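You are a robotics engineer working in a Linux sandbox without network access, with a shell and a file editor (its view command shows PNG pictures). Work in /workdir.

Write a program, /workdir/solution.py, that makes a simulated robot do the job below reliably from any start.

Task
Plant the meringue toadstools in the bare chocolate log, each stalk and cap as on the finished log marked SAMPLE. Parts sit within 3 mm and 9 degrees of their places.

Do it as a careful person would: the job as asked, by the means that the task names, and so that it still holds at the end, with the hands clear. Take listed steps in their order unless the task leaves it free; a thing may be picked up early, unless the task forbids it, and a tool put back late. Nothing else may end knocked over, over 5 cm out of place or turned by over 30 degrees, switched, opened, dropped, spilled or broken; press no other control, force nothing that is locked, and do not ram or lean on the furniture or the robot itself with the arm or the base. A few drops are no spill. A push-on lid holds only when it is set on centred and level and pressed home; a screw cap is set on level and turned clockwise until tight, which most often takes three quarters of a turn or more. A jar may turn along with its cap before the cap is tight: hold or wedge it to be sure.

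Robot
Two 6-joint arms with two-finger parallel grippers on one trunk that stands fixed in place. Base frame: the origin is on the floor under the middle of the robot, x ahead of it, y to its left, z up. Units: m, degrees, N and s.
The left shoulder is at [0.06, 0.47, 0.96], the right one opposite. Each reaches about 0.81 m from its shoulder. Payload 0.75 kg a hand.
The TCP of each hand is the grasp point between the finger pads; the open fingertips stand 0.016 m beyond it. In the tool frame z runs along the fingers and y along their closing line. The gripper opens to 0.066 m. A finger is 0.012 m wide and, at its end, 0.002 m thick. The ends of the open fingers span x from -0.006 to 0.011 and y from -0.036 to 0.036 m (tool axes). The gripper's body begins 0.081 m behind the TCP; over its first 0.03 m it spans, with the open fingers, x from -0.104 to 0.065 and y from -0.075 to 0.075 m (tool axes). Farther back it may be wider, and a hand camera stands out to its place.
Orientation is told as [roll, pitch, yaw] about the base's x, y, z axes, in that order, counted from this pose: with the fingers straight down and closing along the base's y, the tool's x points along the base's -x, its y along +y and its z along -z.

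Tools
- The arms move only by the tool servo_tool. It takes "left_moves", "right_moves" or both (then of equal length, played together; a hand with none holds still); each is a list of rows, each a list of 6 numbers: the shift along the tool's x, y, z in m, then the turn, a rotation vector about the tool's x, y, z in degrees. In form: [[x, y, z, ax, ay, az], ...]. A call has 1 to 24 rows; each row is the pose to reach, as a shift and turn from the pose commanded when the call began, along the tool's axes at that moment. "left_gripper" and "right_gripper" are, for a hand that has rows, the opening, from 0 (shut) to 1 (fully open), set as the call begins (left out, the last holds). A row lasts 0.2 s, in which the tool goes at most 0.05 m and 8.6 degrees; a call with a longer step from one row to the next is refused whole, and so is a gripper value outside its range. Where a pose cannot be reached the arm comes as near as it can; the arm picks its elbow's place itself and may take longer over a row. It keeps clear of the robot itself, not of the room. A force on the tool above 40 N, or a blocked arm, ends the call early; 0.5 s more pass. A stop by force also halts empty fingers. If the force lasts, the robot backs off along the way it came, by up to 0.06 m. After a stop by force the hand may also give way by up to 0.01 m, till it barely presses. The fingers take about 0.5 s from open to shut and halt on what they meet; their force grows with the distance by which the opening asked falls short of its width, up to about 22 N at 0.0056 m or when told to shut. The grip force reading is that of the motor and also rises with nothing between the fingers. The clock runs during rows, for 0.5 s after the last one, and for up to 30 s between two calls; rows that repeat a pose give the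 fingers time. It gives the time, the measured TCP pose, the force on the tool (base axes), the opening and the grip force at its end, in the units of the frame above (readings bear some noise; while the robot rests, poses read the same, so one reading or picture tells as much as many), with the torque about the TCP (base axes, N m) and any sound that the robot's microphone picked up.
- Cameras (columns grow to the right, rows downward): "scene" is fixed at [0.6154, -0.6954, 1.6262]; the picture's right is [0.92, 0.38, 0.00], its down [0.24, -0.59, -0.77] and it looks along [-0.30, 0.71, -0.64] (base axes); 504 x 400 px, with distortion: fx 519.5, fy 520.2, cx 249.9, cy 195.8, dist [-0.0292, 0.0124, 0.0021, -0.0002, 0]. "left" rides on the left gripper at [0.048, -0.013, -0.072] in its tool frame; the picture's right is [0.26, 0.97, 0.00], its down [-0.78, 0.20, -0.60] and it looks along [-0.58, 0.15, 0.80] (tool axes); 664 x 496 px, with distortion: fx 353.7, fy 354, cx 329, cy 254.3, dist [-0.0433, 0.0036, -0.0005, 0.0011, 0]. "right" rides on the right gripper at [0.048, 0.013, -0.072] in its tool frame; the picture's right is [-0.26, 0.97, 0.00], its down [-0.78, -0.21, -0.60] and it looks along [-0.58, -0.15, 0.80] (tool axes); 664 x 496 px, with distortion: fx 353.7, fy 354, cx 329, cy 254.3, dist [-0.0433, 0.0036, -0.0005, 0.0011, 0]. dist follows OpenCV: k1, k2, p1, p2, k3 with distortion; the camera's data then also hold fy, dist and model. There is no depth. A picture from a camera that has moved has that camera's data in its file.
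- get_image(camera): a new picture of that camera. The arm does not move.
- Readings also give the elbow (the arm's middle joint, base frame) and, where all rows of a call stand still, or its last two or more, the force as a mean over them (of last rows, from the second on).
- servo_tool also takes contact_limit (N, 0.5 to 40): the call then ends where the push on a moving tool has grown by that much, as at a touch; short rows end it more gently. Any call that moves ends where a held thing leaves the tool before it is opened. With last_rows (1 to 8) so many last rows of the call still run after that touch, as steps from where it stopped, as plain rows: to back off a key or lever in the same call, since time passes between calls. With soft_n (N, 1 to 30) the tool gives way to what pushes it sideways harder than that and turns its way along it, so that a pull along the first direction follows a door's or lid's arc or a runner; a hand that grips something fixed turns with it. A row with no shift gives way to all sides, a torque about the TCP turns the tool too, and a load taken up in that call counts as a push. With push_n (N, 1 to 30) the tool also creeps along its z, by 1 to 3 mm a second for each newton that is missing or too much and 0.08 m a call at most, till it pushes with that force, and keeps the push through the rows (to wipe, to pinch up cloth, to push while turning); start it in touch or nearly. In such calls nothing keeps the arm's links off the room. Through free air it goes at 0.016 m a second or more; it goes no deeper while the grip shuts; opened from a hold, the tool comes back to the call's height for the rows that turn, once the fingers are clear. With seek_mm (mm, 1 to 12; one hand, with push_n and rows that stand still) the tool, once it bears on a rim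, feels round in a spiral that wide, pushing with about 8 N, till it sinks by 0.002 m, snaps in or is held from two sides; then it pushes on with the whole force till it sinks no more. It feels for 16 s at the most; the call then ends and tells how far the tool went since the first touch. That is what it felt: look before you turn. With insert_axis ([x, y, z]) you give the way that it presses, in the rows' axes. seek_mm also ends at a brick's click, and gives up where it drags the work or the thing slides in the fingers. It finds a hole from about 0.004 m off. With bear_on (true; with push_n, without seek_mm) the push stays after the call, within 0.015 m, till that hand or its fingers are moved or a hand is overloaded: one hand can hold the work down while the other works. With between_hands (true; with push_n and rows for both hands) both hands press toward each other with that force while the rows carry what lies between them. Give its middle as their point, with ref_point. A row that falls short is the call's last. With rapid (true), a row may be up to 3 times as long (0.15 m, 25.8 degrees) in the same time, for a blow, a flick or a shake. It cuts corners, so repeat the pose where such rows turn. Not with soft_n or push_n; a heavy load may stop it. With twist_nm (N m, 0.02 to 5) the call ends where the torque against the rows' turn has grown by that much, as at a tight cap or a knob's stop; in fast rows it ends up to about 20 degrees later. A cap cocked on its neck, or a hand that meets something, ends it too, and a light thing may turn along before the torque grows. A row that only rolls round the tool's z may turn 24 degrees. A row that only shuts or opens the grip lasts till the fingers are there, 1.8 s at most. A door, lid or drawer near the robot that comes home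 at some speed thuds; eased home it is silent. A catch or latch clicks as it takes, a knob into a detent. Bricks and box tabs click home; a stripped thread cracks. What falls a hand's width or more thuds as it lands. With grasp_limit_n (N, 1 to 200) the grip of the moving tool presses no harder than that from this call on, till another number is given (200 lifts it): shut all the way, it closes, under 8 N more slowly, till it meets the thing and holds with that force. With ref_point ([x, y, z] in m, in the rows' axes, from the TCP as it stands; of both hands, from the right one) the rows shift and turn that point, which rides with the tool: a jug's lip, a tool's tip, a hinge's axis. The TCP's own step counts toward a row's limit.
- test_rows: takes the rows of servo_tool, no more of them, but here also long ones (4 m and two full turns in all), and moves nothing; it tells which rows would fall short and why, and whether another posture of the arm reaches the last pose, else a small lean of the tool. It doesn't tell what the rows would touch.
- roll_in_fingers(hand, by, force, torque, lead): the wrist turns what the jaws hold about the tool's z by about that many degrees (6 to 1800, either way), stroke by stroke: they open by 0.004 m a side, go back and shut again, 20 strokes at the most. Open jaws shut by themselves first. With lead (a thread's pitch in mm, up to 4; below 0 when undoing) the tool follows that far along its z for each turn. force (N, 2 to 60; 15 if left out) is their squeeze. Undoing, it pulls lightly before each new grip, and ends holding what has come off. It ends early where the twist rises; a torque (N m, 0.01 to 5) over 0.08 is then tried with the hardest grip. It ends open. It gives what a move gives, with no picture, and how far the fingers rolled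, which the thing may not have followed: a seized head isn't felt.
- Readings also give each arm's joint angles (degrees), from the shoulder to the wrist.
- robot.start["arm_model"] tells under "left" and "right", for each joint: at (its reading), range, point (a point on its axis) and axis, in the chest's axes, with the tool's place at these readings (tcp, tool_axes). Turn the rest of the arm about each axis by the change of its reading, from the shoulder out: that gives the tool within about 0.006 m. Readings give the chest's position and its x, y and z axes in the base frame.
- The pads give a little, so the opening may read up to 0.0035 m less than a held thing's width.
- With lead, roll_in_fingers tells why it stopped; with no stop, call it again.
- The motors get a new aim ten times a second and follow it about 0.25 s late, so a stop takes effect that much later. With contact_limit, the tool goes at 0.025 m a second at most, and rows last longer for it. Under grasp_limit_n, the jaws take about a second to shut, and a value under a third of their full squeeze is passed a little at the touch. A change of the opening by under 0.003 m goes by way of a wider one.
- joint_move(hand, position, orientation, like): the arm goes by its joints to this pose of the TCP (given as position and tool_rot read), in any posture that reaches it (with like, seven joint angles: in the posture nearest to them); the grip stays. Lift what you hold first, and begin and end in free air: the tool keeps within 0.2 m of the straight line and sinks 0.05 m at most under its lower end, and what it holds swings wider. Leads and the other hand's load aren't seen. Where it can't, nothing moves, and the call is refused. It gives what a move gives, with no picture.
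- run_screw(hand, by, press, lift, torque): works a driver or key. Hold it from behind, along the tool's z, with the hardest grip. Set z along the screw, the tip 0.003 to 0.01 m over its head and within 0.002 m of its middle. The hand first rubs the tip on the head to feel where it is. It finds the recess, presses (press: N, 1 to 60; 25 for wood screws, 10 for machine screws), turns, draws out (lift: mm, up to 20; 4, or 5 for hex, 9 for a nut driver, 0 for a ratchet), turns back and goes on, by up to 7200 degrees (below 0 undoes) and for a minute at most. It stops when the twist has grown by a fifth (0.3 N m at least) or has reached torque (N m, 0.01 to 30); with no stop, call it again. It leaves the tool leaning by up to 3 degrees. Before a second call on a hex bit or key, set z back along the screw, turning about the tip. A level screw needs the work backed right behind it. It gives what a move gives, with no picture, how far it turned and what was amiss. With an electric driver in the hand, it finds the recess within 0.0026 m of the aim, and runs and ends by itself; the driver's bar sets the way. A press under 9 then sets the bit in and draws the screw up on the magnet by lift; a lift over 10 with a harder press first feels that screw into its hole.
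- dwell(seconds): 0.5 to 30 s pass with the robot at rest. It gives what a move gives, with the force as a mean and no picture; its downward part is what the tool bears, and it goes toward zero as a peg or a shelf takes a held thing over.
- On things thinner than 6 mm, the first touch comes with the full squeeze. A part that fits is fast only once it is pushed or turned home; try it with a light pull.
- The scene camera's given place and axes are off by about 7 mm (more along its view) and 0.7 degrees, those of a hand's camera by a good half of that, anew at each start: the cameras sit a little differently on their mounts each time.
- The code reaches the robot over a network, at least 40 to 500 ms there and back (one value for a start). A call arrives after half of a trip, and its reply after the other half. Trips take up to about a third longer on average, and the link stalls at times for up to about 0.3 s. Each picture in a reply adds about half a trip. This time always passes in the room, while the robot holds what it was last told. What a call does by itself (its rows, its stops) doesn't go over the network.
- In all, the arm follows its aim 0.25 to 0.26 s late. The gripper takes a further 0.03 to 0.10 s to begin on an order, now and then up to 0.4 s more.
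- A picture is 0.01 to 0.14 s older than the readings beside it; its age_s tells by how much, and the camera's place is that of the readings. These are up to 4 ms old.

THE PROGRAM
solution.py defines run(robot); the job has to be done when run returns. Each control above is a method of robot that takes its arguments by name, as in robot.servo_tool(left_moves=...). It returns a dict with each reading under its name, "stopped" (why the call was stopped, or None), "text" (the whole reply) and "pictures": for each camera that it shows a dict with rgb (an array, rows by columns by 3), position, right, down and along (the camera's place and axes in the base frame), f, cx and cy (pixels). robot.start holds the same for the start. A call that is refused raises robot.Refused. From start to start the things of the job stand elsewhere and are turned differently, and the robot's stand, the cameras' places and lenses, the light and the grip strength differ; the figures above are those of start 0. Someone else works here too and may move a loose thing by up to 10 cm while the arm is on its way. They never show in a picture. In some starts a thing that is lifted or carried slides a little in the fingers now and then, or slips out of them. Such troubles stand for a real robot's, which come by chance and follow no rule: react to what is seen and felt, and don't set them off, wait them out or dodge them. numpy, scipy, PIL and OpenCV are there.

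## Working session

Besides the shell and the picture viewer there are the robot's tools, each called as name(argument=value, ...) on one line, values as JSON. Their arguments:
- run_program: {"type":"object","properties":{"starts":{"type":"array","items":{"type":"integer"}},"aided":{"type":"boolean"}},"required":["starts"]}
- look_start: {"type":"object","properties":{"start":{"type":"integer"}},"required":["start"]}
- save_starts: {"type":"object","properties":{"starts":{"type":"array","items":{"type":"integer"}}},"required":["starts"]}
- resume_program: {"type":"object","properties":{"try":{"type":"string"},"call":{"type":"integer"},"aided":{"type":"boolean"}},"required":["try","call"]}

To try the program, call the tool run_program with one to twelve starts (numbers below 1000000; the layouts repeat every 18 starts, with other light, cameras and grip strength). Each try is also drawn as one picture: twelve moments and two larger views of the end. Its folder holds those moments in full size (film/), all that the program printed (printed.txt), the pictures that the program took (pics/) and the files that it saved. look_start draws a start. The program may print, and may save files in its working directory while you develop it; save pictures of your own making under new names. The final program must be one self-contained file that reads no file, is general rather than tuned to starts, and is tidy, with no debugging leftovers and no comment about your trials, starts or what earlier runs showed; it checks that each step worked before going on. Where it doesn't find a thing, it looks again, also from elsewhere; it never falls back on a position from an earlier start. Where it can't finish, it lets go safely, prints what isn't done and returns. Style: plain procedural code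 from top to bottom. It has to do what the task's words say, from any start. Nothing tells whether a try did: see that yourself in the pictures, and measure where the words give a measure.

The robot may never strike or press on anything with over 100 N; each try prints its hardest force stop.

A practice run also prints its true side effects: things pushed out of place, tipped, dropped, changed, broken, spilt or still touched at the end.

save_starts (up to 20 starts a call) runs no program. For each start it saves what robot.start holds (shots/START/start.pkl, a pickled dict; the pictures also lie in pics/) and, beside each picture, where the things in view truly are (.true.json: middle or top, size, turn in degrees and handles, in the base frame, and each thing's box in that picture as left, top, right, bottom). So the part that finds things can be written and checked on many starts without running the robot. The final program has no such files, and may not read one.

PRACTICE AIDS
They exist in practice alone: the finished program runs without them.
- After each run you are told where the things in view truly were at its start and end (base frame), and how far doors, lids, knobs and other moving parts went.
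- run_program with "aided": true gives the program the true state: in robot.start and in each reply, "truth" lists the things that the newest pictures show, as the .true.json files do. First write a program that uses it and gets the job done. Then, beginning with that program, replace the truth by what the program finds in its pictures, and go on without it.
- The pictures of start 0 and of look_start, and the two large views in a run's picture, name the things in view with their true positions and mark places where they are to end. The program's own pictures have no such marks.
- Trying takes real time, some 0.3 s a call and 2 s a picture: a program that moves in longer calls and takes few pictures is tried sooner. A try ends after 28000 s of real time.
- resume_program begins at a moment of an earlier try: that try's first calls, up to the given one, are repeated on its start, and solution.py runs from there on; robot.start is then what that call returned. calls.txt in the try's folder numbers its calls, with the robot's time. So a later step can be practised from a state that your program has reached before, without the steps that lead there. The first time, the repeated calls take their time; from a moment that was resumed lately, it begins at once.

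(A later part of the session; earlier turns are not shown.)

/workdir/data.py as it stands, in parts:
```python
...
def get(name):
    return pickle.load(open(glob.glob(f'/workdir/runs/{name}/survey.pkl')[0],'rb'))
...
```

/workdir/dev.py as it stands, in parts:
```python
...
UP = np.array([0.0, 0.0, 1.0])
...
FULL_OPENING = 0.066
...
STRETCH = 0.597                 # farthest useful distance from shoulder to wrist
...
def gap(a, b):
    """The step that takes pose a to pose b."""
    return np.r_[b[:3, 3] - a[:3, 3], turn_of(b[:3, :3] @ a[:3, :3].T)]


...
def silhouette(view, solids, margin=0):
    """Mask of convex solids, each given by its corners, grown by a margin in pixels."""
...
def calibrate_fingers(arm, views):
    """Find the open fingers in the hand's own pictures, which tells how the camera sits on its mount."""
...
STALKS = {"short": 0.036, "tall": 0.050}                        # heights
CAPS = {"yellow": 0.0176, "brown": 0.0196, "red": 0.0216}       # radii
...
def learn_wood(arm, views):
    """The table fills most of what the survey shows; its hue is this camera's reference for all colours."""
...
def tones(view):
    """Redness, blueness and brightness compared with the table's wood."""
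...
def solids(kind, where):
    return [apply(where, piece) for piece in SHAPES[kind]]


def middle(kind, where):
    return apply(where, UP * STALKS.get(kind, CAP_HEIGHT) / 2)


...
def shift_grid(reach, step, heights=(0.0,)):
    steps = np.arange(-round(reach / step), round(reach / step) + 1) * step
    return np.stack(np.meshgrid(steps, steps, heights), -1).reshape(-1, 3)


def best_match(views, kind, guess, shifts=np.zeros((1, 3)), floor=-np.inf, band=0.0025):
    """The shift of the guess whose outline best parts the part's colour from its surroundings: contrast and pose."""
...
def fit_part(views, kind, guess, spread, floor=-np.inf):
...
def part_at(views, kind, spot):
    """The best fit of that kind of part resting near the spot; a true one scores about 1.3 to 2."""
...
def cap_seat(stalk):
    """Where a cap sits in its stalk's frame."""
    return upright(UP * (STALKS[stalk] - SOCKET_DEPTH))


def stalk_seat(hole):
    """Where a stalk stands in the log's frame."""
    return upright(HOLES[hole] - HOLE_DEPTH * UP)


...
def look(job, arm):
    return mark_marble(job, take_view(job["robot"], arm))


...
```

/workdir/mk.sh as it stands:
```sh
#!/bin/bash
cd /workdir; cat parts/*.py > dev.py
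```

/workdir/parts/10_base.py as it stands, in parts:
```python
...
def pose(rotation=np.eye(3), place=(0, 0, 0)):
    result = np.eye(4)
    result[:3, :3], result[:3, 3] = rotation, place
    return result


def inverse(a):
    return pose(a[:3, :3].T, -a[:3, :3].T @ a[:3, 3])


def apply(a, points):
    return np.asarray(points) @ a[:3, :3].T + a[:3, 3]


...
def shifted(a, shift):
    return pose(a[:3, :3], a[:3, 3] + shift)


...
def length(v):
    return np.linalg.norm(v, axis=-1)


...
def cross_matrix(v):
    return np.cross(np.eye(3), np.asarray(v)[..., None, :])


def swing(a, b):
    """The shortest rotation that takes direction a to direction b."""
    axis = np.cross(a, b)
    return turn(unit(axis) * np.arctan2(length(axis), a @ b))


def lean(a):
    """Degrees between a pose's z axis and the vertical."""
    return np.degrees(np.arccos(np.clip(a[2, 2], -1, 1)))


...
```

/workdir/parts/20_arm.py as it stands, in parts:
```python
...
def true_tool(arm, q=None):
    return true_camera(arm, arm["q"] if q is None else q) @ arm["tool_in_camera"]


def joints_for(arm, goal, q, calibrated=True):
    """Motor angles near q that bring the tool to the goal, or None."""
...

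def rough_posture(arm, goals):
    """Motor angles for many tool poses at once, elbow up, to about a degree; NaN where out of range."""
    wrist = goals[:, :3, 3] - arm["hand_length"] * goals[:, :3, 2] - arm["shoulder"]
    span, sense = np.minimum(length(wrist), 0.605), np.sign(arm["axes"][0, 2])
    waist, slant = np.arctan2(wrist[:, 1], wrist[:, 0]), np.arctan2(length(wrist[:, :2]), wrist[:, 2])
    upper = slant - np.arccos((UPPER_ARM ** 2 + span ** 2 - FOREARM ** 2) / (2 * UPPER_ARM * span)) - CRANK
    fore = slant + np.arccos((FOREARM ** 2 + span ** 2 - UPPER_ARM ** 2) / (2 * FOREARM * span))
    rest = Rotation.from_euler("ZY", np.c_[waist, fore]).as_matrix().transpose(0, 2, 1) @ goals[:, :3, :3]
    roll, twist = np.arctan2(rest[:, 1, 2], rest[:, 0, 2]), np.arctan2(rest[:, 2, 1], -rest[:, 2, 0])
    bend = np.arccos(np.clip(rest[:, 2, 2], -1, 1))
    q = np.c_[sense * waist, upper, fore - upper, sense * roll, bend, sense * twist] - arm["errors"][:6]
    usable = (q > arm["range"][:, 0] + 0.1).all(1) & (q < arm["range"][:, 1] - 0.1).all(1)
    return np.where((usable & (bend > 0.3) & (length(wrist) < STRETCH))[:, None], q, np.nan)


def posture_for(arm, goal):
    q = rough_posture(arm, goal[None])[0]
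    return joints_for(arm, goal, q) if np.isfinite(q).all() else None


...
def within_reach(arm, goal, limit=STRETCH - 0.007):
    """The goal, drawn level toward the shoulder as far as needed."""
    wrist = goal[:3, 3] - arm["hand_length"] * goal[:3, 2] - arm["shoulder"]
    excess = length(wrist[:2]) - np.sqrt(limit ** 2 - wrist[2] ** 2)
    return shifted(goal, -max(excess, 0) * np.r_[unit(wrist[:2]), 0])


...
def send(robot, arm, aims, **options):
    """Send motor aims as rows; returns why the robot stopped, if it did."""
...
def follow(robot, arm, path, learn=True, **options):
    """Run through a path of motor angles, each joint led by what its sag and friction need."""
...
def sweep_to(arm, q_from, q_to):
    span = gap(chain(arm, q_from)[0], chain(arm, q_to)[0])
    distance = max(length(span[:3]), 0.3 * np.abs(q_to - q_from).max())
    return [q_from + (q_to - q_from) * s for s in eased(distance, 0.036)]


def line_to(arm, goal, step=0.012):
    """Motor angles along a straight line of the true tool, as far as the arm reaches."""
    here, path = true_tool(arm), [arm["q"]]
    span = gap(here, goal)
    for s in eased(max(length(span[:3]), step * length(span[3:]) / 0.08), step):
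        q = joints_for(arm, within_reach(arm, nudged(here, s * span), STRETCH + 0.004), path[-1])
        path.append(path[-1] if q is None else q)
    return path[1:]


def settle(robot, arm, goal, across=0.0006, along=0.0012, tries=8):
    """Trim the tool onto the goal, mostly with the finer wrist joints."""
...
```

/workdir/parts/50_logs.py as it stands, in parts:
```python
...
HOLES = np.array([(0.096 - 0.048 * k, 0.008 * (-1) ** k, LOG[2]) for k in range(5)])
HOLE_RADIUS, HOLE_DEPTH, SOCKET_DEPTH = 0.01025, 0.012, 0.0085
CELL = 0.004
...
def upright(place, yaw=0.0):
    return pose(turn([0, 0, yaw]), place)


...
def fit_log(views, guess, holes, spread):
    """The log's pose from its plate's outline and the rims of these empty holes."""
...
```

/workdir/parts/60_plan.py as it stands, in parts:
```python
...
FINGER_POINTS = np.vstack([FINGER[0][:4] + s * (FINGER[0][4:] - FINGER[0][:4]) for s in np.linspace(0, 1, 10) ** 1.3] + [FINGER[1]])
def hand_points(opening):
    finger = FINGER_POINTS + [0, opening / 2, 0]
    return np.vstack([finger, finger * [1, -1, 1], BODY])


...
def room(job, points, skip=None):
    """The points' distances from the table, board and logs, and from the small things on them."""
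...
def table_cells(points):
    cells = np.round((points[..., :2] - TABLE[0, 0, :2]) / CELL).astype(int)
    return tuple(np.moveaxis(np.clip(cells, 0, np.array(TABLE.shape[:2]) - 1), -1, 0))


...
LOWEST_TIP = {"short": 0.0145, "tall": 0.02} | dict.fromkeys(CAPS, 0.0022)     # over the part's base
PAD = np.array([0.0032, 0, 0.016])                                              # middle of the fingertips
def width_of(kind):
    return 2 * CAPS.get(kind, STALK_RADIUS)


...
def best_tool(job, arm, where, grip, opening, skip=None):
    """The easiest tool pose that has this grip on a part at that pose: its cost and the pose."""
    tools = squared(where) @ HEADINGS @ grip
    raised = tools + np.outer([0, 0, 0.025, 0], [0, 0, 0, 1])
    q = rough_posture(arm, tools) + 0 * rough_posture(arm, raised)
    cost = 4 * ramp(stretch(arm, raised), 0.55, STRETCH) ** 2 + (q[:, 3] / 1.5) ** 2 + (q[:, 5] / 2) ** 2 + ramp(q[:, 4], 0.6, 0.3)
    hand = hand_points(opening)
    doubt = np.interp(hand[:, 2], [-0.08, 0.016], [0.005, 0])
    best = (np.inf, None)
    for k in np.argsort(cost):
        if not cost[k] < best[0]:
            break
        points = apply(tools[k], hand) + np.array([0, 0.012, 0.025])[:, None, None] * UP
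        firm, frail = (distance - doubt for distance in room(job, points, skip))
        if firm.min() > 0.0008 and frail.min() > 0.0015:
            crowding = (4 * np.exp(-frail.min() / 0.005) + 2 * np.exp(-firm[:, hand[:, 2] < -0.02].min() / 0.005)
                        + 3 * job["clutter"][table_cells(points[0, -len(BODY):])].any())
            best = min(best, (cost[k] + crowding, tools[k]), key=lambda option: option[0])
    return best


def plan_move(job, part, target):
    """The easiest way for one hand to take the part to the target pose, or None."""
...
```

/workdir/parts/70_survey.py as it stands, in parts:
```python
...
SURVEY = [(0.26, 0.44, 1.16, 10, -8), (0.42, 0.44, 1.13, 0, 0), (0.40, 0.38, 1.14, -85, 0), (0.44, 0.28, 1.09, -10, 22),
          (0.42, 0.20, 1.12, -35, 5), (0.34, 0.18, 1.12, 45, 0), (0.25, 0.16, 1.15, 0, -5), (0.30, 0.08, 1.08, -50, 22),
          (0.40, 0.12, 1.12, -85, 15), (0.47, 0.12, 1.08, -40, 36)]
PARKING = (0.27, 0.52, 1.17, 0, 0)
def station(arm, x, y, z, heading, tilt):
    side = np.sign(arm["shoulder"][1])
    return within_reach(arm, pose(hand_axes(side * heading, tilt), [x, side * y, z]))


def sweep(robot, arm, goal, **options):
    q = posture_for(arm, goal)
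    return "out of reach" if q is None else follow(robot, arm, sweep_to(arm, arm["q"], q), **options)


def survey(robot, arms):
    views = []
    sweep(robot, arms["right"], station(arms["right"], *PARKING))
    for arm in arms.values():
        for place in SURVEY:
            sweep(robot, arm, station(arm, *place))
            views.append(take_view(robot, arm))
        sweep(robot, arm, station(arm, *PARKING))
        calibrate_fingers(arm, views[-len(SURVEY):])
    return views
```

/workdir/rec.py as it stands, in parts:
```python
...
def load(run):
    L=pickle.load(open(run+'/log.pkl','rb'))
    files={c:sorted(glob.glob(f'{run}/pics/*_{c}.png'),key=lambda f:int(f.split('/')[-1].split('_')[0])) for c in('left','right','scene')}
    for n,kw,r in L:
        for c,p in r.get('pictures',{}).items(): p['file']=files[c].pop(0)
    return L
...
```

View /workdir/v/a.png

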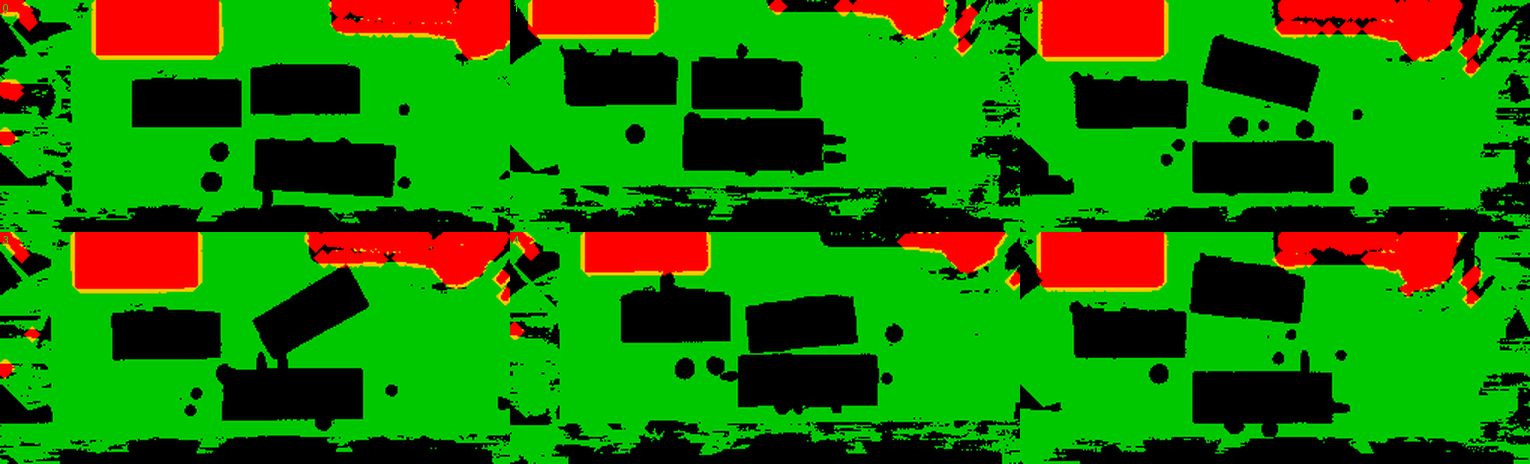

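```bash
cd /workdir; sed -i 's/0.01025, 0.012, 0.0085/0.01025, 0.012, 0.009/' parts/50_logs.py; cat > parts/80_handle.py <<'E'
# ---------------------------------------------------------------- moving the hands

def set_opening(job, arm, opening, **options):
    options[arm["hand"] + "_gripper"] = float(np.clip(opening / FULL_OPENING, 0, 1))
    send(job["robot"], arm, [arm["aim"]] * 5, **options)


def at_height(arm, tool, height):
    return within_reach(arm, shifted(tool, max(height - tool[2, 3], 0) * UP))


def route(job, arm, goal, load):
    """Motor angles up, across and down to the goal, no higher than the things on the way demand."""
    points = np.vstack([hand_points(arm["opening"]), *load])
    for height in job["level"] + np.array([0.09, 0.115, 0.14, 0.17, 0.2]):
        rise = line_to(arm, arm["q"], at_height(arm, true_tool(arm), height), 0.025)
        above = posture_for(arm, at_height(arm, goal, height))
        if above is None:
            above = joints_for(arm, at_height(arm, goal, height), rough_posture(arm, within_reach(arm, goal)[None], lenient=True)[0])
        across = sweep_to(arm, rise[-1], above)
        passed = np.array([apply(true_tool(arm, q), points) for q in across])
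        over_clutter = job["clutter"][table_cells(passed[:, :len(FINGER_POINTS)])].any()
        if min(distance.min() for distance in room(job, passed)) > 0.02 and not (over_clutter and height < job["level"] + 0.14):
            break
    return rise + across + line_to(arm, above, goal, 0.025)


def travel(job, arm, goal, load=()):
    """Take one hand to a pose in free air, the other one parked; load is the held part's solids in the tool frame."""
    for other in job["arms"].values():
        if other is not arm:
            park(job, other)
    arm["parked"] = False
    return follow(job["robot"], arm, route(job, arm, within_reach(arm, goal), load))


def park(job, arm):
    if not arm.get("parked", True):
        follow(job["robot"], arm, route(job, arm, station(arm, *PARKING), ()))
        arm["parked"] = True


def glide(job, arm, goal, step=0.008, **options):
    return follow(job["robot"], arm, line_to(arm, arm["q"], goal, step), **options)


def hover_over(job, tool, rise):
    """The tool pose raised by that much, and at least so far that the fingertips clear a standing stalk."""
    return shifted(tool, max(rise, job["level"] + 0.075 - apply(tool, PAD)[2]) * UP)


# ---------------------------------------------------------------- picking and placing

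def refit(views, kind, guess, reach, spread, floor=-np.inf):
    """A part's pose near the guess, and a score as in part_at."""
    guess_found = best_match(views, kind, guess, shift_grid(reach, 0.0015), floor)[1]
    where, _, share = fit_part(views, kind, guess_found, spread, floor)
    return where, share + best_match(views, kind, where, floor=floor)[0]


def in_hand(view, kind, held):
    """The held part's pose in the tool frame, given where it last was there, and a score as in part_at."""
    own = dict(view, camera=inverse(view["arm"]["tool_in_camera"]), marble=0)
    pinch = PAD - 0.005 * UP
    lever = np.eye(6)
    lever[:3, 3:] = -cross_matrix(held[:3, 3] - pinch)
    spread = lever @ np.diag(np.r_[0.0015, 0.0005, 0.0015, 0.03, 0.06, 0.03] ** 2) @ lever.T
    where, _, share = fit_part([own], kind, held, spread)
    return where, share + best_match([own], kind, where)[0]


def pick(job, plan):
    """Take up the planned part; returns its pose in the tool frame, or None."""
    robot, arm, part = job["robot"], plan["arm"], plan["part"]
    kind, views = part["kind"], []
    travel(job, arm, hover_over(job, plan["tool"], 0.05))
    set_opening(job, arm, plan["opening"])
    tool = plan["tool"]
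    for rise in (0.018, 0.004):
        views.append(look(job, arm))
        where, score = refit(views, kind, part["pose"], 0.006, np.r_[0.003, 0.003, 0.0015, [0.03] * 3])
        print("  seen", kind, gap(part["pose"], where) * [1e3, 1e3, 1e3, 57, 57, 57], round(score, 2))
        if score < 1.1:
            return None
        tool = shifted(tool, middle(kind, where) - middle(kind, part["pose"]))
        part["pose"] = where
        glide(job, arm, shifted(tool, rise * UP))
    settle(robot, arm, tool, 0.0008, 0.0008)
    print("  at grip", gap(true_tool(arm), tool) * [1e3, 1e3, 1e3, 57, 57, 57])
    held = inverse(true_tool(arm)) @ part["pose"]
    held[1, 3] -= (held @ np.r_[0, 0, LOWEST_TIP[kind] + 0.003, 1])[1]
    set_opening(job, arm, 0, grasp_limit_n=GRIP_FORCE)
    set_opening(job, arm, 0)
    print("  width", arm["opening"])
    job["parts"] = [other for other in job["parts"] if other is not part]
    glide(job, arm, shifted(true_tool(arm), 0.03 * UP))
    found, score = in_hand(look(job, arm), kind, held)
    print("  held", gap(held, found) * [1e3, 1e3, 1e3, 57, 57, 57], round(score, 2), arm["opening"])
    return found


GRIP_FORCE = 12


def plant(job, arm, slot, kind, held):
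    robot = job["robot"]
    seat = stalk_seat(slot["hole"]) if kind in STALKS else slot["planted"][0][1] @ cap_seat(slot["stalk"])
    depth = HOLE_DEPTH if kind in STALKS else SOCKET_DEPTH
    target = upright(apply(job["log"], seat[:3, 3]))
    cost, tool = best_tool(job, arm, target, inverse(held), width_of(kind) + 0.008)
    travel(job, arm, shifted(tool, (depth + 0.03) * UP), solids(kind, held))
    views, log = [], job["log"]
    for rise in (0.012, 0.004):
        view = look(job, arm)
        found, score = in_hand(view, kind, held)
        print("  held", gap(held, found) * [1e3, 1e3, 1e3, 57, 57, 57], round(score, 2), arm["opening"])
        held = found
        views.append(hidden(view, solids(kind, true_tool(arm) @ held)))
        log, _, share = fit_log(views, job["log"], [s["hole"] for s in job["slots"] if not s["planted"]], np.r_[[0.002] * 3, 0.004, 0.004, 0.008])
        place = apply(log, seat[:3, 3])
        print("  log", (place - apply(job["log"], seat[:3, 3])) * 1000, round(share, 2))
        if kind in CAPS:
            stalk, score = refit(views, slot["stalk"], log @ slot["planted"][0][1], 0.003, np.r_[0.0015, 0.0015, 0.0007, [0.02] * 3], apply(log, HOLES[0])[2] + 0.001)
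            print("  stalk", (apply(stalk, cap_seat(slot["stalk"])[:3, 3]) - place) * 1000, round(score, 2), lean(stalk))
            place = apply(stalk, cap_seat(slot["stalk"])[:3, 3])
        axes = swing((tool @ held)[:3, 2], UP) @ tool[:3, :3]
        tool = pose(axes, place - axes @ held[:3, 3])
        glide(job, arm, shifted(tool, (depth + rise) * UP))
    settle(robot, arm, shifted(tool, (depth + 0.003) * UP), 0.0005, 0.0015)
    print("  above", gap(true_tool(arm), tool) * [1e3, 1e3, 1e3, 57, 57, 57], arm["force"])
    glide(job, arm, shifted(tool, (depth - 0.004) * UP), 0.004)
    print("  mouth", gap(true_tool(arm), tool) * [1e3, 1e3, 1e3, 57, 57, 57], arm["force"])
    glide(job, arm, shifted(tool, 0.001 * UP), 0.004)
    print("  down", gap(true_tool(arm), tool) * [1e3, 1e3, 1e3, 57, 57, 57], arm["force"])
    found, score = in_hand(look(job, arm), kind, held)
    print("  held", gap(held, found) * [1e3, 1e3, 1e3, 57, 57, 57], round(score, 2), arm["opening"])
    set_opening(job, arm, width_of(kind) + 0.008)
    glide(job, arm, shifted(true_tool(arm), 0.04 * UP))
    view = look(job, arm)
    floor = apply(log, HOLES[0])[2] + 0.001
    where, score = refit([view], kind, upright(place), 0.003, np.r_[0.0015, 0.0015, 0.0015, [0.05] * 3], floor)
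    print("  left", gap(upright(place), where) * [1e3, 1e3, 1e3, 57, 57, 57], round(score, 2))
    slot["planted"].append((kind, seat))


def hidden(view, covers):
    """The view with whatever these solids cover left out."""
    result = {key: view[key] for key in ("arm", "q", "camera", "opening", "rgb", "focal", "centre", "dist", "marble")}
    result["tones"] = np.where(silhouette(view, covers, margin=4)[..., None] > 0, np.nan, tones(view)).astype(np.float32)
    return result


def target_of(job, slot, kind):
    return job["log"] @ stalk_seat(slot["hole"]) @ (cap_seat(slot["stalk"]) if kind in CAPS else np.eye(4))


E
python3 - <<'E'
p='/workdir/parts/20_arm.py'; s=open(p).read()
s=s.replace('''def line_to(arm, goal, step=0.012):
    """Motor angles along a straight line of the true tool, as far as the arm reaches."""
    here, path = true_tool(arm), [arm["q"]]''','''def line_to(arm, q_from, goal, step):
    """Motor angles along a straight line of the true tool, as far as the arm reaches."""
    here, path = true_tool(arm, q_from), [q_from]''')
s=s.replace('''def rough_posture(arm, goals):
    """Motor angles for many tool poses at once, elbow up, to about a degree; NaN where out of range."""''','''def rough_posture(arm, goals):
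    """Motor angles for many tool poses at once, elbow up, to about a degree; also which of them are usable."""''')
s=s.replace('''    return np.where((usable & (bend > 0.3) & (length(wrist) < STRETCH))[:, None], q, np.nan)
''','''    return q, usable & (bend > 0.3) & (length(wrist) < STRETCH)
''')
s=s.replace('''    q = rough_posture(arm, goal[None])[0]
    return joints_for(arm, goal, q) if np.isfinite(q).all() else None
''','''    rough = rough_posture(arm, goal[None])[0][0]
    exact = joints_for(arm, goal, rough)
    return np.clip(rough if exact is None else exact, *(arm["range"] + [0.03, -0.03]).T)
''')
open(p,'w').write(s)
p='/workdir/parts/60_plan.py'; s=open(p).read()
s=s.replace('''    q = rough_posture(arm, tools) + 0 * rough_posture(arm, raised)
''','''    q, usable = rough_posture(arm, tools)
''').replace('''    hand = hand_points(opening)
    doubt''','''    cost[~(usable & rough_posture(arm, raised)[1])] = np.inf
    hand = hand_points(opening)
    doubt''')
open(p,'w').write(s)
p='/workdir/parts/80_handle.py'; s=open(p).read()
s=s.replace('''        if above is None:
            above = joints_for(arm, at_height(arm, goal, height), rough_posture(arm, within_reach(arm, goal)[None], lenient=True)[0])
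''','')
open(p,'w').write(s)
p='/workdir/parts/70_survey.py'; s=open(p).read()
s=s.replace('''def sweep(robot, arm, goal, **options):
    q = posture_for(arm, goal)
    return "out of reach" if q is None else follow(robot, arm, sweep_to(arm, arm["q"], q), **options)
''','''def sweep(robot, arm, goal):
    return follow(robot, arm, sweep_to(arm, arm["q"], posture_for(arm, goal)))
''').replace('''        calibrate_fingers(arm, views[-len(SURVEY):])
''','''        calibrate_fingers(arm, views[-len(SURVEY):])
        learn_wood(arm, views[-len(SURVEY):])
''')
open(p,'w').write(s)
E
./mk.sh; cat > an9.py <<'E'
from data import *; import time
for f in sorted(glob.glob('v/job_*')):
    job=pickle.load(open(f,'rb')); print(f); t=time.time()
    for group in ('short','tall','cshort','ctall'):
        wanted=[(s,s['stalk'] if group[0]!='c' else s['cap']) for s in job['slots'] if group.endswith(s['stalk'])]
        while wanted:
            plans=[(plan_move(job,p,target_of(job,s,k)),s,k,p) for s,k in wanted for p in job['parts'] if p['kind']==k]
            ok=[x for x in plans if x[0]]
            if ok:
                pl,s,k,p=min(ok,key=lambda x:x[0]['cost']); print('  %s%d %s %.1f lean%.0f t%.0f o%.0f'%(k,s['hole'],pl['arm']['hand'][0],pl['cost'],lean(p['pose']),np.degrees(np.arctan2(pl['grip'][0,2],-pl['grip'][2,2])),pl['opening']*1000),end=';')
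            else: _,s,k,p=plans[0]; print('  NONE',k,s['hole'],p['pose'][:3,3],round(lean(p['pose'])),end=';')
            s['planted'].append((k,inverse(job['log'])@target_of(job,s,k))); job['parts']=[o for o in job['parts'] if o is not p]; wanted=[w for w in wanted if w[0] is not s]
    print('\n',time.time()-t)
E
python3 an9.py
```

```text
v/job_009_start10.pkl
  short1 r 0.0 lean2 t20 o32;  short3 r 0.5 lean1 t35 o32;  tall0 r 0.1 lean1 t20 o32;  tall2 r 0.5 lean1 t30 o32;  NONE tall 4 [0.27 0.02 0.91] 94;  red1 r 0.7 lean0 t20 o57;  yellow3 r 1.7 lean3 t35 o49;  yellow0 r 0.2 lean4 t20 o49;  brown2 r 2.1 lean2 t40 o53;  NONE red 4 [0.29 0.17 0.9 ] 1;
 44.55121040344238
v/job_009_start2.pkl
  short3 l 0.0 lean0 t20 o32;  short1 l 0.5 lean0 t35 o32;  tall0 r 2.4 lean94 t55 o32;  tall4 l 2.5 lean1 t40 o32;  NONE tall 2 [ 0.36 -0.1   0.91] 94;  yellow3 l 0.3 lean1 t20 o49;  red1 l 1.5 lean1 t35 o57;  red4 l 0.2 lean2 t20 o57;  brown2 l 0.8 lean1 t30 o53;  yellow0 r 2.2 lean3 t45 o49;
 30.287792921066284
v/job_009_start3.pkl
  short1 l 0.5 lean2 t30 o32;  short3 l 1.5 lean0 t40 o32;  tall0 l 0.2 lean0 t25 o32;  tall2 l 1.0 lean1 t30 o32;  tall4 r 1.9 lean1 t45 o32;  red1 l 1.6 lean1 t35 o57;  yellow3 l 3.1 lean1 t40 o49;  brown2 l 1.3 lean2 t35 o53;  red4 l 2.6 lean1 t45 o57;  NONE yellow 0 [ 0.28 -0.17  0.9 ] 3;
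 24.738027572631836
v/job_009_start4.pkl
  NONE short 1 [ 0.42 -0.02  0.91] 90;  NONE short 3 [0.41 0.04 0.91] 91;  tall0 r 1.0 lean1 t35 o32;  tall4 l 1.5 lean1 t40 o32;  tall2 r 5.8 lean1 t50 o32;  red1 r 0.5 lean1 t30 o57;  yellow3 r 1.2 lean14 t35 o49;  yellow0 r 1.6 lean3 t35 o49;  brown2 r 1.6 lean2 t35 o53;  red4 r 1.6 lean1 t45 o57;
 22.96717667579651
v/job_009_start5.pkl
  short1 r 0.1 lean1 t25 o32;  NONE short 3 [0.39 0.14 0.91] 101;  tall0 r 0.1 lean1 t25 o32;  tall4 l 0.4 lean1 t30 o32;  tall2 r 1.0 lean0 t35 o32;  red1 r 0.8 lean0 t30 o57;  yellow3 r 1.9 lean16 t40 o49;  yellow0 r 0.3 lean4 t25 o49;  red4 l 1.2 lean2 t30 o57;  brown2 l 3.8 lean1 t45 o53;
 40.96998429298401
v/job_009_start8.pkl
  short1 l 1.0 lean0 t35 o32;  NONE short 3 [ 0.31 -0.1   0.91] 91;  tall0 l 0.2 lean0 t25 o32;  tall2 l 2.4 lean1 t45 o32;  NONE tall 4 [ 0.4  -0.02  0.91] 95;  red1 l 2.0 lean1 t35 o57;  yellow3 l 3.7 lean1 t45 o49;  yellow0 l 0.5 lean2 t30 o49;  brown2 l 1.7 lean1 t35 o53;  red4 l 3.2 lean14 t50 o57;
 16.212852954864502
```

```bash
cd /workdir; ls; wc -l parts/*.py; cat mk.sh; cat solution.py
```

```text
__pycache__
an1.py
an10.py
an11.py
an12.py
an13.py
an2.py
an3.py
an4.py
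an5.py
an6.py
an7.py
an8.py
an9.py
data.py
dev.py
kin.py
lib0.py
mk.sh
mont.py
parts
pics
plot.py
reach.py
rec.py
runs
sfm.py
shots
solution.py
start0
truths.txt
v
vis0.py
   88 parts/10_base.py
  213 parts/20_arm.py
   50 parts/30_cam.py
  129 parts/35_finger.py
  111 parts/40_calib.py
   25 parts/42_shapes.py
   95 parts/45_tones.py
   85 parts/50_logs.py
  119 parts/55_parts.py
  113 parts/60_plan.py
   31 parts/70_survey.py
   45 parts/75_scene.py
  154 parts/80_handle.py
 1258 total
#!/bin/bash
cd /workdir; cat parts/*.py > dev.py
import sys; sys.path.insert(0,'/workdir')
from dev import *
import rec,pickle,time
def run(robot):
    robot=rec.Rec(robot)
    arms={h:make_arm(robot.start,h) for h in HANDS}
    views=survey(robot,arms); pts=calibrate(arms,views)
    for v in views: v.pop('features',0)
    T={}
    for n,kw,r in robot.log:
        for o in r.get('truth') or []: T[(o['name'],tuple(np.round(o['centre'],2)))]=o
    pickle.dump((arms,views,pts,list(T.values())),open('survey.pkl','wb')); robot.save()
```

```bash
cd /workdir; cat parts/10_base.py parts/20_arm.py parts/30_cam.py
```

```text
"""Plant the meringue toadstools in the bare chocolate log as on the SAMPLE log.

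The hands survey the table, calibrate themselves on those pictures and read the sample. Then every
stalk and every cap is found, picked, measured in the fingers, set in its place and checked.
Lengths are in metres, poses are 4x4 matrices in the base frame.
"""
import cv2
import numpy as np
from scipy import ndimage, sparse
from scipy.sparse.csgraph import connected_components
from scipy.spatial.transform import Rotation

HANDS = ("left", "right")
UP = np.array([0.0, 0.0, 1.0])
FINGERS_DOWN = np.diag([-1.0, 1.0, -1.0])
JOINTS = [0, 1, 3, 4, 5, 6]     # the third of the seven listed joints is fixed
FULL_OPENING = 0.066
UPPER_ARM, FOREARM, CRANK = 0.3059, 0.3, 0.196      # the upper arm is cranked by that angle
STRETCH = 0.597                 # farthest useful distance from shoulder to wrist


# ---------------------------------------------------------------- geometry

def turn(vector):
    return cv2.Rodrigues(np.asarray(vector, float))[0]


def turn_of(matrix):
    return Rotation.from_matrix(matrix[:3, :3]).as_rotvec()


def pose(rotation=np.eye(3), place=(0, 0, 0)):
    result = np.eye(4)
    result[:3, :3], result[:3, 3] = rotation, place
    return result


def inverse(a):
    return pose(a[:3, :3].T, -a[:3, :3].T @ a[:3, 3])


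def apply(a, points):
    return np.asarray(points) @ a[:3, :3].T + a[:3, 3]


def nudged(a, step):
    """The pose shifted by step[:3] and turned about its own origin by step[3:], in the outer axes."""
    return pose(turn(step[3:6]) @ a[:3, :3], a[:3, 3] + step[:3])


def shifted(a, shift):
    return pose(a[:3, :3], a[:3, 3] + shift)


def gap(a, b):
    """The step that takes pose a to pose b."""
    return np.r_[b[:3, 3] - a[:3, 3], turn_of(b[:3, :3] @ a[:3, :3].T)]


def length(v):
    return np.linalg.norm(v, axis=-1)


def unit(v):
    return v / np.maximum(length(v), 1e-12)[..., None]


def cross_matrix(v):
    return np.cross(np.eye(3), np.asarray(v)[..., None, :])


def swing(a, b):
    """The shortest rotation that takes direction a to direction b."""
    axis = np.cross(a, b)
    return turn(unit(axis) * np.arctan2(length(axis), a @ b))


def lean(a):
    """Degrees between a pose's z axis and the vertical."""
    return np.degrees(np.arccos(np.clip(a[2, 2], -1, 1)))


def hand_axes(heading, tilt, spin=0.0):
    """Tool axes with the fingers tilted from straight down toward the heading (degrees)."""
    heading, tilt, spin = np.radians([heading, tilt, spin])
    return turn([0, 0, heading]) @ turn([0, -tilt, 0]) @ FINGERS_DOWN @ turn([0, 0, spin])


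# ---------------------------------------------------------------- arms

# By how many degrees a motor's aim has to lead its joint: sag, friction, and their change per metre
# of reach. These are first guesses; every move refines them.
LEAD_GUESS = [[0, 0.12, 0, 0], [-0.85, 0.9, -2.5, 0], [-0.2, 0.45, 0, 0],
              [0, 0.2, 0, 0], [0, 0.3, 0, 0], [0, 0.15, 0, 0]]
LEAD_DOUBT = [[0.2, 0.08, 0.2, 0.1], [0.5, 0.25, 2, 1], [0.4, 0.2, 2, 0.5],
              [0.4, 0.12, 0.3, 0.1], [0.3, 0.15, 1, 0.3], [0.3, 0.1, 0.2, 0.1]]


def make_arm(start, hand):
    """An arm's model. 'errors' holds joint offsets (6), camera mount error (6) and link sag (2)."""
    model = start["arm_model"][hand]
    chest = np.array(start["chest position"])
    tool = pose(Rotation.from_matrix(np.transpose(model["tool_axes"])).as_matrix(), model["tcp"] + chest)
    arm = {"hand": hand, "zero": np.radians(model["at"])[JOINTS], "range": np.radians(model["range"])[JOINTS],
           "points": np.array(model["point"])[JOINTS] + chest, "axes": unit(np.array(model["axis"])[JOINTS]),
           "tool": tool, "errors": np.zeros(14), "opening": FULL_OPENING}
    arm["shoulder"] = arm["points"][1]
    arm["hand_length"] = length(arm["points"][4] - tool[:3, 3])
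    arm["mount"] = inverse(tool) @ given_camera(start["pictures"][hand])
    arm["tool_in_camera"] = inverse(arm["mount"])
    arm["aim"] = arm["zero"].copy()
    arm["lead"] = np.radians(LEAD_GUESS)
    arm["lead_doubt"] = np.array([np.diag(np.radians(row) ** 2) for row in LEAD_DOUBT])
    note_readings(arm, start)
    return arm


def chain(arm, q):
    """The tool's pose by the motors' angles, with the joints' axes and points."""
    total, axes, points = np.eye(4), [], []
    for axis, point, angle in zip(arm["axes"], arm["points"], q - arm["zero"]):
        axes.append(total[:3, :3] @ axis)
        points.append(apply(total, point))
        rotation = turn(axis * angle)
        total = total @ pose(rotation, point - rotation @ point)
    return total @ arm["tool"], np.array(axes), np.array(points)


def true_camera(arm, q, errors=None):
    errors = arm["errors"] if errors is None else errors
    points = chain(arm, q)[2]
    levers = length((points[4] - points[1:3])[:, :2])
    sag = np.r_[0, errors[12:] * levers, 0, 0, 0]
    return chain(arm, q + errors[:6] + sag)[0] @ arm["mount"] @ nudged(np.eye(4), errors[6:12])


def true_tool(arm, q=None):
    return true_camera(arm, arm["q"] if q is None else q) @ arm["tool_in_camera"]


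def joints_for(arm, goal, q, calibrated=True):
    """Motor angles near q that bring the tool to the goal, or None."""
    q = q.copy()
    for _ in range(40):
        tool, axes, points = chain(arm, q)
        miss = gap(true_tool(arm, q) if calibrated else tool, goal)
        if length(miss) < 2e-5:
            return q
        jacobian = np.r_[np.cross(axes, tool[:3, 3] - points).T, axes.T]
        step = np.linalg.solve(jacobian.T @ jacobian + 1e-6 * np.eye(6), jacobian.T @ miss)
        q += step / max(1, np.abs(step).max() / 0.3)
        q[2] = max(q[2], 0.21)
    return None


def rough_posture(arm, goals):
    """Motor angles for many tool poses at once, elbow up, to about a degree; also which of them are usable."""
    wrist = goals[:, :3, 3] - arm["hand_length"] * goals[:, :3, 2] - arm["shoulder"]
    span, sense = np.minimum(length(wrist), 0.605), np.sign(arm["axes"][0, 2])
    waist, slant = np.arctan2(wrist[:, 1], wrist[:, 0]), np.arctan2(length(wrist[:, :2]), wrist[:, 2])
    upper = slant - np.arccos((UPPER_ARM ** 2 + span ** 2 - FOREARM ** 2) / (2 * UPPER_ARM * span)) - CRANK
    fore = slant + np.arccos((FOREARM ** 2 + span ** 2 - UPPER_ARM ** 2) / (2 * FOREARM * span))
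    rest = Rotation.from_euler("ZY", np.c_[waist, fore]).as_matrix().transpose(0, 2, 1) @ goals[:, :3, :3]
    roll, twist = np.arctan2(rest[:, 1, 2], rest[:, 0, 2]), np.arctan2(rest[:, 2, 1], -rest[:, 2, 0])
    bend = np.arccos(np.clip(rest[:, 2, 2], -1, 1))
    q = np.c_[sense * waist, upper, fore - upper, sense * roll, bend, sense * twist] - arm["errors"][:6]
    usable = (q > arm["range"][:, 0] + 0.1).all(1) & (q < arm["range"][:, 1] - 0.1).all(1)
    return q, usable & (bend > 0.3) & (length(wrist) < STRETCH)


def posture_for(arm, goal):
    rough = rough_posture(arm, goal[None])[0][0]
    exact = joints_for(arm, goal, rough)
    return np.clip(rough if exact is None else exact, *(arm["range"] + [0.03, -0.03]).T)


def bearing(arm, place):
    return np.degrees(np.arctan2(place[1] - arm["shoulder"][1], place[0] - arm["shoulder"][0]))


def stretch(arm, goal):
    return length(goal[..., :3, 3] - arm["hand_length"] * goal[..., :3, 2] - arm["shoulder"])


def within_reach(arm, goal, limit=STRETCH - 0.007):
    """The goal, drawn level toward the shoulder as far as needed."""
    wrist = goal[:3, 3] - arm["hand_length"] * goal[:3, 2] - arm["shoulder"]
    excess = length(wrist[:2]) - np.sqrt(limit ** 2 - wrist[2] ** 2)
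    return shifted(goal, -max(excess, 0) * np.r_[unit(wrist[:2]), 0])


def note_readings(arm, reply):
    hand = arm["hand"]
    axes = Rotation.from_euler("xyz", reply[hand + "_tool_rot"], degrees=True).as_matrix() @ FINGERS_DOWN
    read = np.radians(reply[hand + "_joint angles"])[JOINTS]
    exact = joints_for(arm, pose(axes, reply[hand + "_position"]), read, calibrated=False)
    arm["q"] = read if exact is None else exact
    arm["opening"] = reply[hand + "_grip_width"]
    arm["force"] = np.array(reply[hand + "_contact_force"])


def lead_terms(arm, q, way):
    reach = length((chain(arm, q)[2][4] - arm["shoulder"])[:2]) - 0.45
    return np.c_[np.ones(6), way, np.full(6, reach), way * reach]


def learn_lead(arm, way, travelled):
    """Kalman step: a joint that was driven one way rests at that edge of its friction band."""
    terms = lead_terms(arm, arm["q"], way)
    stuck = travelled * way < np.radians(0.03)
    seen = arm["aim"] - arm["q"] + stuck * way * np.radians(0.06)
    for j in np.flatnonzero(way):
        doubt = arm["lead_doubt"][j]
        doubt[0, 0] += np.radians(0.04 + min(0.2, 0.4 * length(travelled))) ** 2
        doubt[1, 1] += np.radians(0.02) ** 2
        gain = doubt @ terms[j] / (terms[j] @ doubt @ terms[j] + np.radians(0.1) ** 2)
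        arm["lead"][j] += gain * np.clip(seen[j] - terms[j] @ arm["lead"][j], -0.02, 0.02)
        doubt -= np.outer(gain, terms[j] @ doubt)


def send(robot, arm, aims, **options):
    """Send motor aims as rows; returns why the robot stopped, if it did."""
    poses = [chain(arm, arm["aim"])[0]]
    kept = []
    for before, after in zip([arm["aim"], *aims], aims):
        step = gap(poses[-1], chain(arm, after)[0])
        pieces = int(max(length(step[:3]) / 0.04, length(step[3:]) / 0.125)) + 1
        kept += [before + (after - before) * (k + 1) / pieces for k in range(pieces)]
        poses += [chain(arm, q)[0] for q in kept[-pieces:]]
    for first in range(0, len(kept), 24):
        steps = [inverse(poses[first]) @ p for p in poses[first + 1:first + 25]]
        rows = [np.r_[s[:3, 3], np.degrees(turn_of(s))].tolist() for s in steps]
        reply = robot.servo_tool(**{arm["hand"] + "_moves": rows}, **options)
        note_readings(arm, reply)
        arm["aim"] = kept[first + len(rows) - 1]
        if reply["stopped"]:
            print(arm["hand"], "arm stopped:", reply["stopped"])
            arm["aim"] = arm["q"] + (lead_terms(arm, arm["q"], np.zeros(6)) * arm["lead"]).sum(1)
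            arm["lead_doubt"][:, 0, 0] += np.radians(0.5) ** 2
            return reply["stopped"]
    return None


def follow(robot, arm, path, learn=True, **options):
    """Run through a path of motor angles, each joint led by what its sag and friction need."""
    begin = arm["q"].copy()
    anchor, way, aims = begin.copy(), np.zeros(6), []
    for q in path:
        moved = np.abs(q - anchor) > np.radians(0.025)
        way[moved], anchor[moved] = np.sign(q - anchor)[moved], q[moved]
        lead = (lead_terms(arm, q, way) * arm["lead"]).sum(1)
        aims.append(np.where(way == 0, arm["aim"], q + lead))
    stopped = send(robot, arm, aims + aims[-1:] * 2, **options)
    if learn and not stopped:
        learn_lead(arm, way, arm["q"] - begin)
    return stopped


def eased(distance, step):
    """Fractions of a way, in rows of about that step, slowing toward both ends."""
    count = int(1.5 * distance / step) + 2
    s = np.arange(1, count + 1) / count
    return s * s * (3 - 2 * s)


def sweep_to(arm, q_from, q_to):
    span = gap(chain(arm, q_from)[0], chain(arm, q_to)[0])
    distance = max(length(span[:3]), 0.3 * np.abs(q_to - q_from).max())
    return [q_from + (q_to - q_from) * s for s in eased(distance, 0.036)]


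def line_to(arm, q_from, goal, step):
    """Motor angles along a straight line of the true tool, as far as the arm reaches."""
    here, path = true_tool(arm, q_from), [q_from]
    span = gap(here, goal)
    for s in eased(max(length(span[:3]), step * length(span[3:]) / 0.08), step):
        q = joints_for(arm, within_reach(arm, nudged(here, s * span), STRETCH + 0.004), path[-1])
        path.append(path[-1] if q is None else q)
    return path[1:]


def settle(robot, arm, goal, across=0.0006, along=0.0012, tries=8):
    """Trim the tool onto the goal, mostly with the finer wrist joints."""
    weights = 1 / np.array([0.0002, 0.0002, 0.0004, 0.012, 0.012, 0.02])
    reluctance = np.diag(1 / np.radians([0.25, 0.5, 0.5, 1, 1, 1]))
    for _ in range(tries):
        miss = gap(true_tool(arm), goal)
        if length(miss[:2]) < across and abs(miss[2]) < along and length(miss[3:]) < 0.025:
            return True
        tool, axes, points = chain(arm, arm["q"])
        jacobian = np.r_[np.cross(axes, tool[:3, 3] - points).T, axes.T] * weights[:, None]
        free = np.ones(6, bool)
        for _ in range(2):
            step = np.zeros(6)
            step[free] = np.linalg.lstsq(np.r_[jacobian, reluctance][:, free], np.r_[miss * weights, np.zeros(6)])[0]
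            free = np.abs(step) > np.radians(0.05)
        if follow(robot, arm, [arm["q"] + step / 2, arm["q"] + step]):
            return False
    return length(gap(true_tool(arm), goal)[:2]) < 2 * across


# ---------------------------------------------------------------- pictures

def given_camera(picture):
    axes = np.c_[picture["right"], picture["down"], picture["along"]]
    return pose(Rotation.from_matrix(axes).as_matrix(), picture["position"])


def take_view(robot, arm):
    picture = robot.get_image(camera=arm["hand"])["pictures"][arm["hand"]]
    q = joints_for(arm, given_camera(picture) @ inverse(arm["mount"]), arm["q"], calibrated=False)
    q = arm["q"] if q is None else q
    return {"arm": arm, "q": q, "camera": true_camera(arm, q), "opening": arm["opening"], "rgb": picture["rgb"],
            "focal": np.array([picture["f"], picture["fy"]]), "centre": np.array([picture["cx"], picture["cy"]]),
            "dist": np.array(picture["dist"], float)}


def project(view, points):
    local = apply(inverse(view["camera"]), points)
    return distorted(view, local[..., :2] / np.maximum(local[..., 2:], 1e-3))


def distorted(view, flat):
    x, y = np.moveaxis(flat, -1, 0)
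    k1, k2, p1, p2, k3 = view["dist"]
    r = np.minimum(x * x + y * y, 3.0)
    gain = 1 + r * (k1 + r * (k2 + r * k3))
    bent = np.stack([x * gain + 2 * p1 * x * y + p2 * (r + 2 * x * x),
                     y * gain + p1 * (r + 2 * y * y) + 2 * p2 * x * y], -1)
    return bent * view["focal"] + view["centre"]


def rays(view, pixels):
    """Directions in the camera's axes, scaled to z = 1."""
    bent = (np.asarray(pixels, float).reshape(-1, 1, 2) - view["centre"]) / view["focal"]
    flat = cv2.undistortPoints(bent, np.eye(3), view["dist"]).reshape(-1, 2)
    return np.c_[flat, np.ones(len(flat))]


def on_plane(view, pixels, height):
    ways = rays(view, pixels) @ view["camera"][:3, :3].T
    eye = view["camera"][:3, 3]
    return eye + ways * (height - eye[2]) / np.minimum(ways[:, 2:], -1e-3)


def sample(image, pixels, outside=0):
    grid = np.clip(pixels, -1e4, 1e4).astype(np.float32).reshape(-1, pixels.shape[-2], 2)
    values = cv2.remap(image, grid, None, cv2.INTER_LINEAR, borderValue=(outside,) * 3)
    return values.reshape(pixels.shape[:-1] + image.shape[2:])
```

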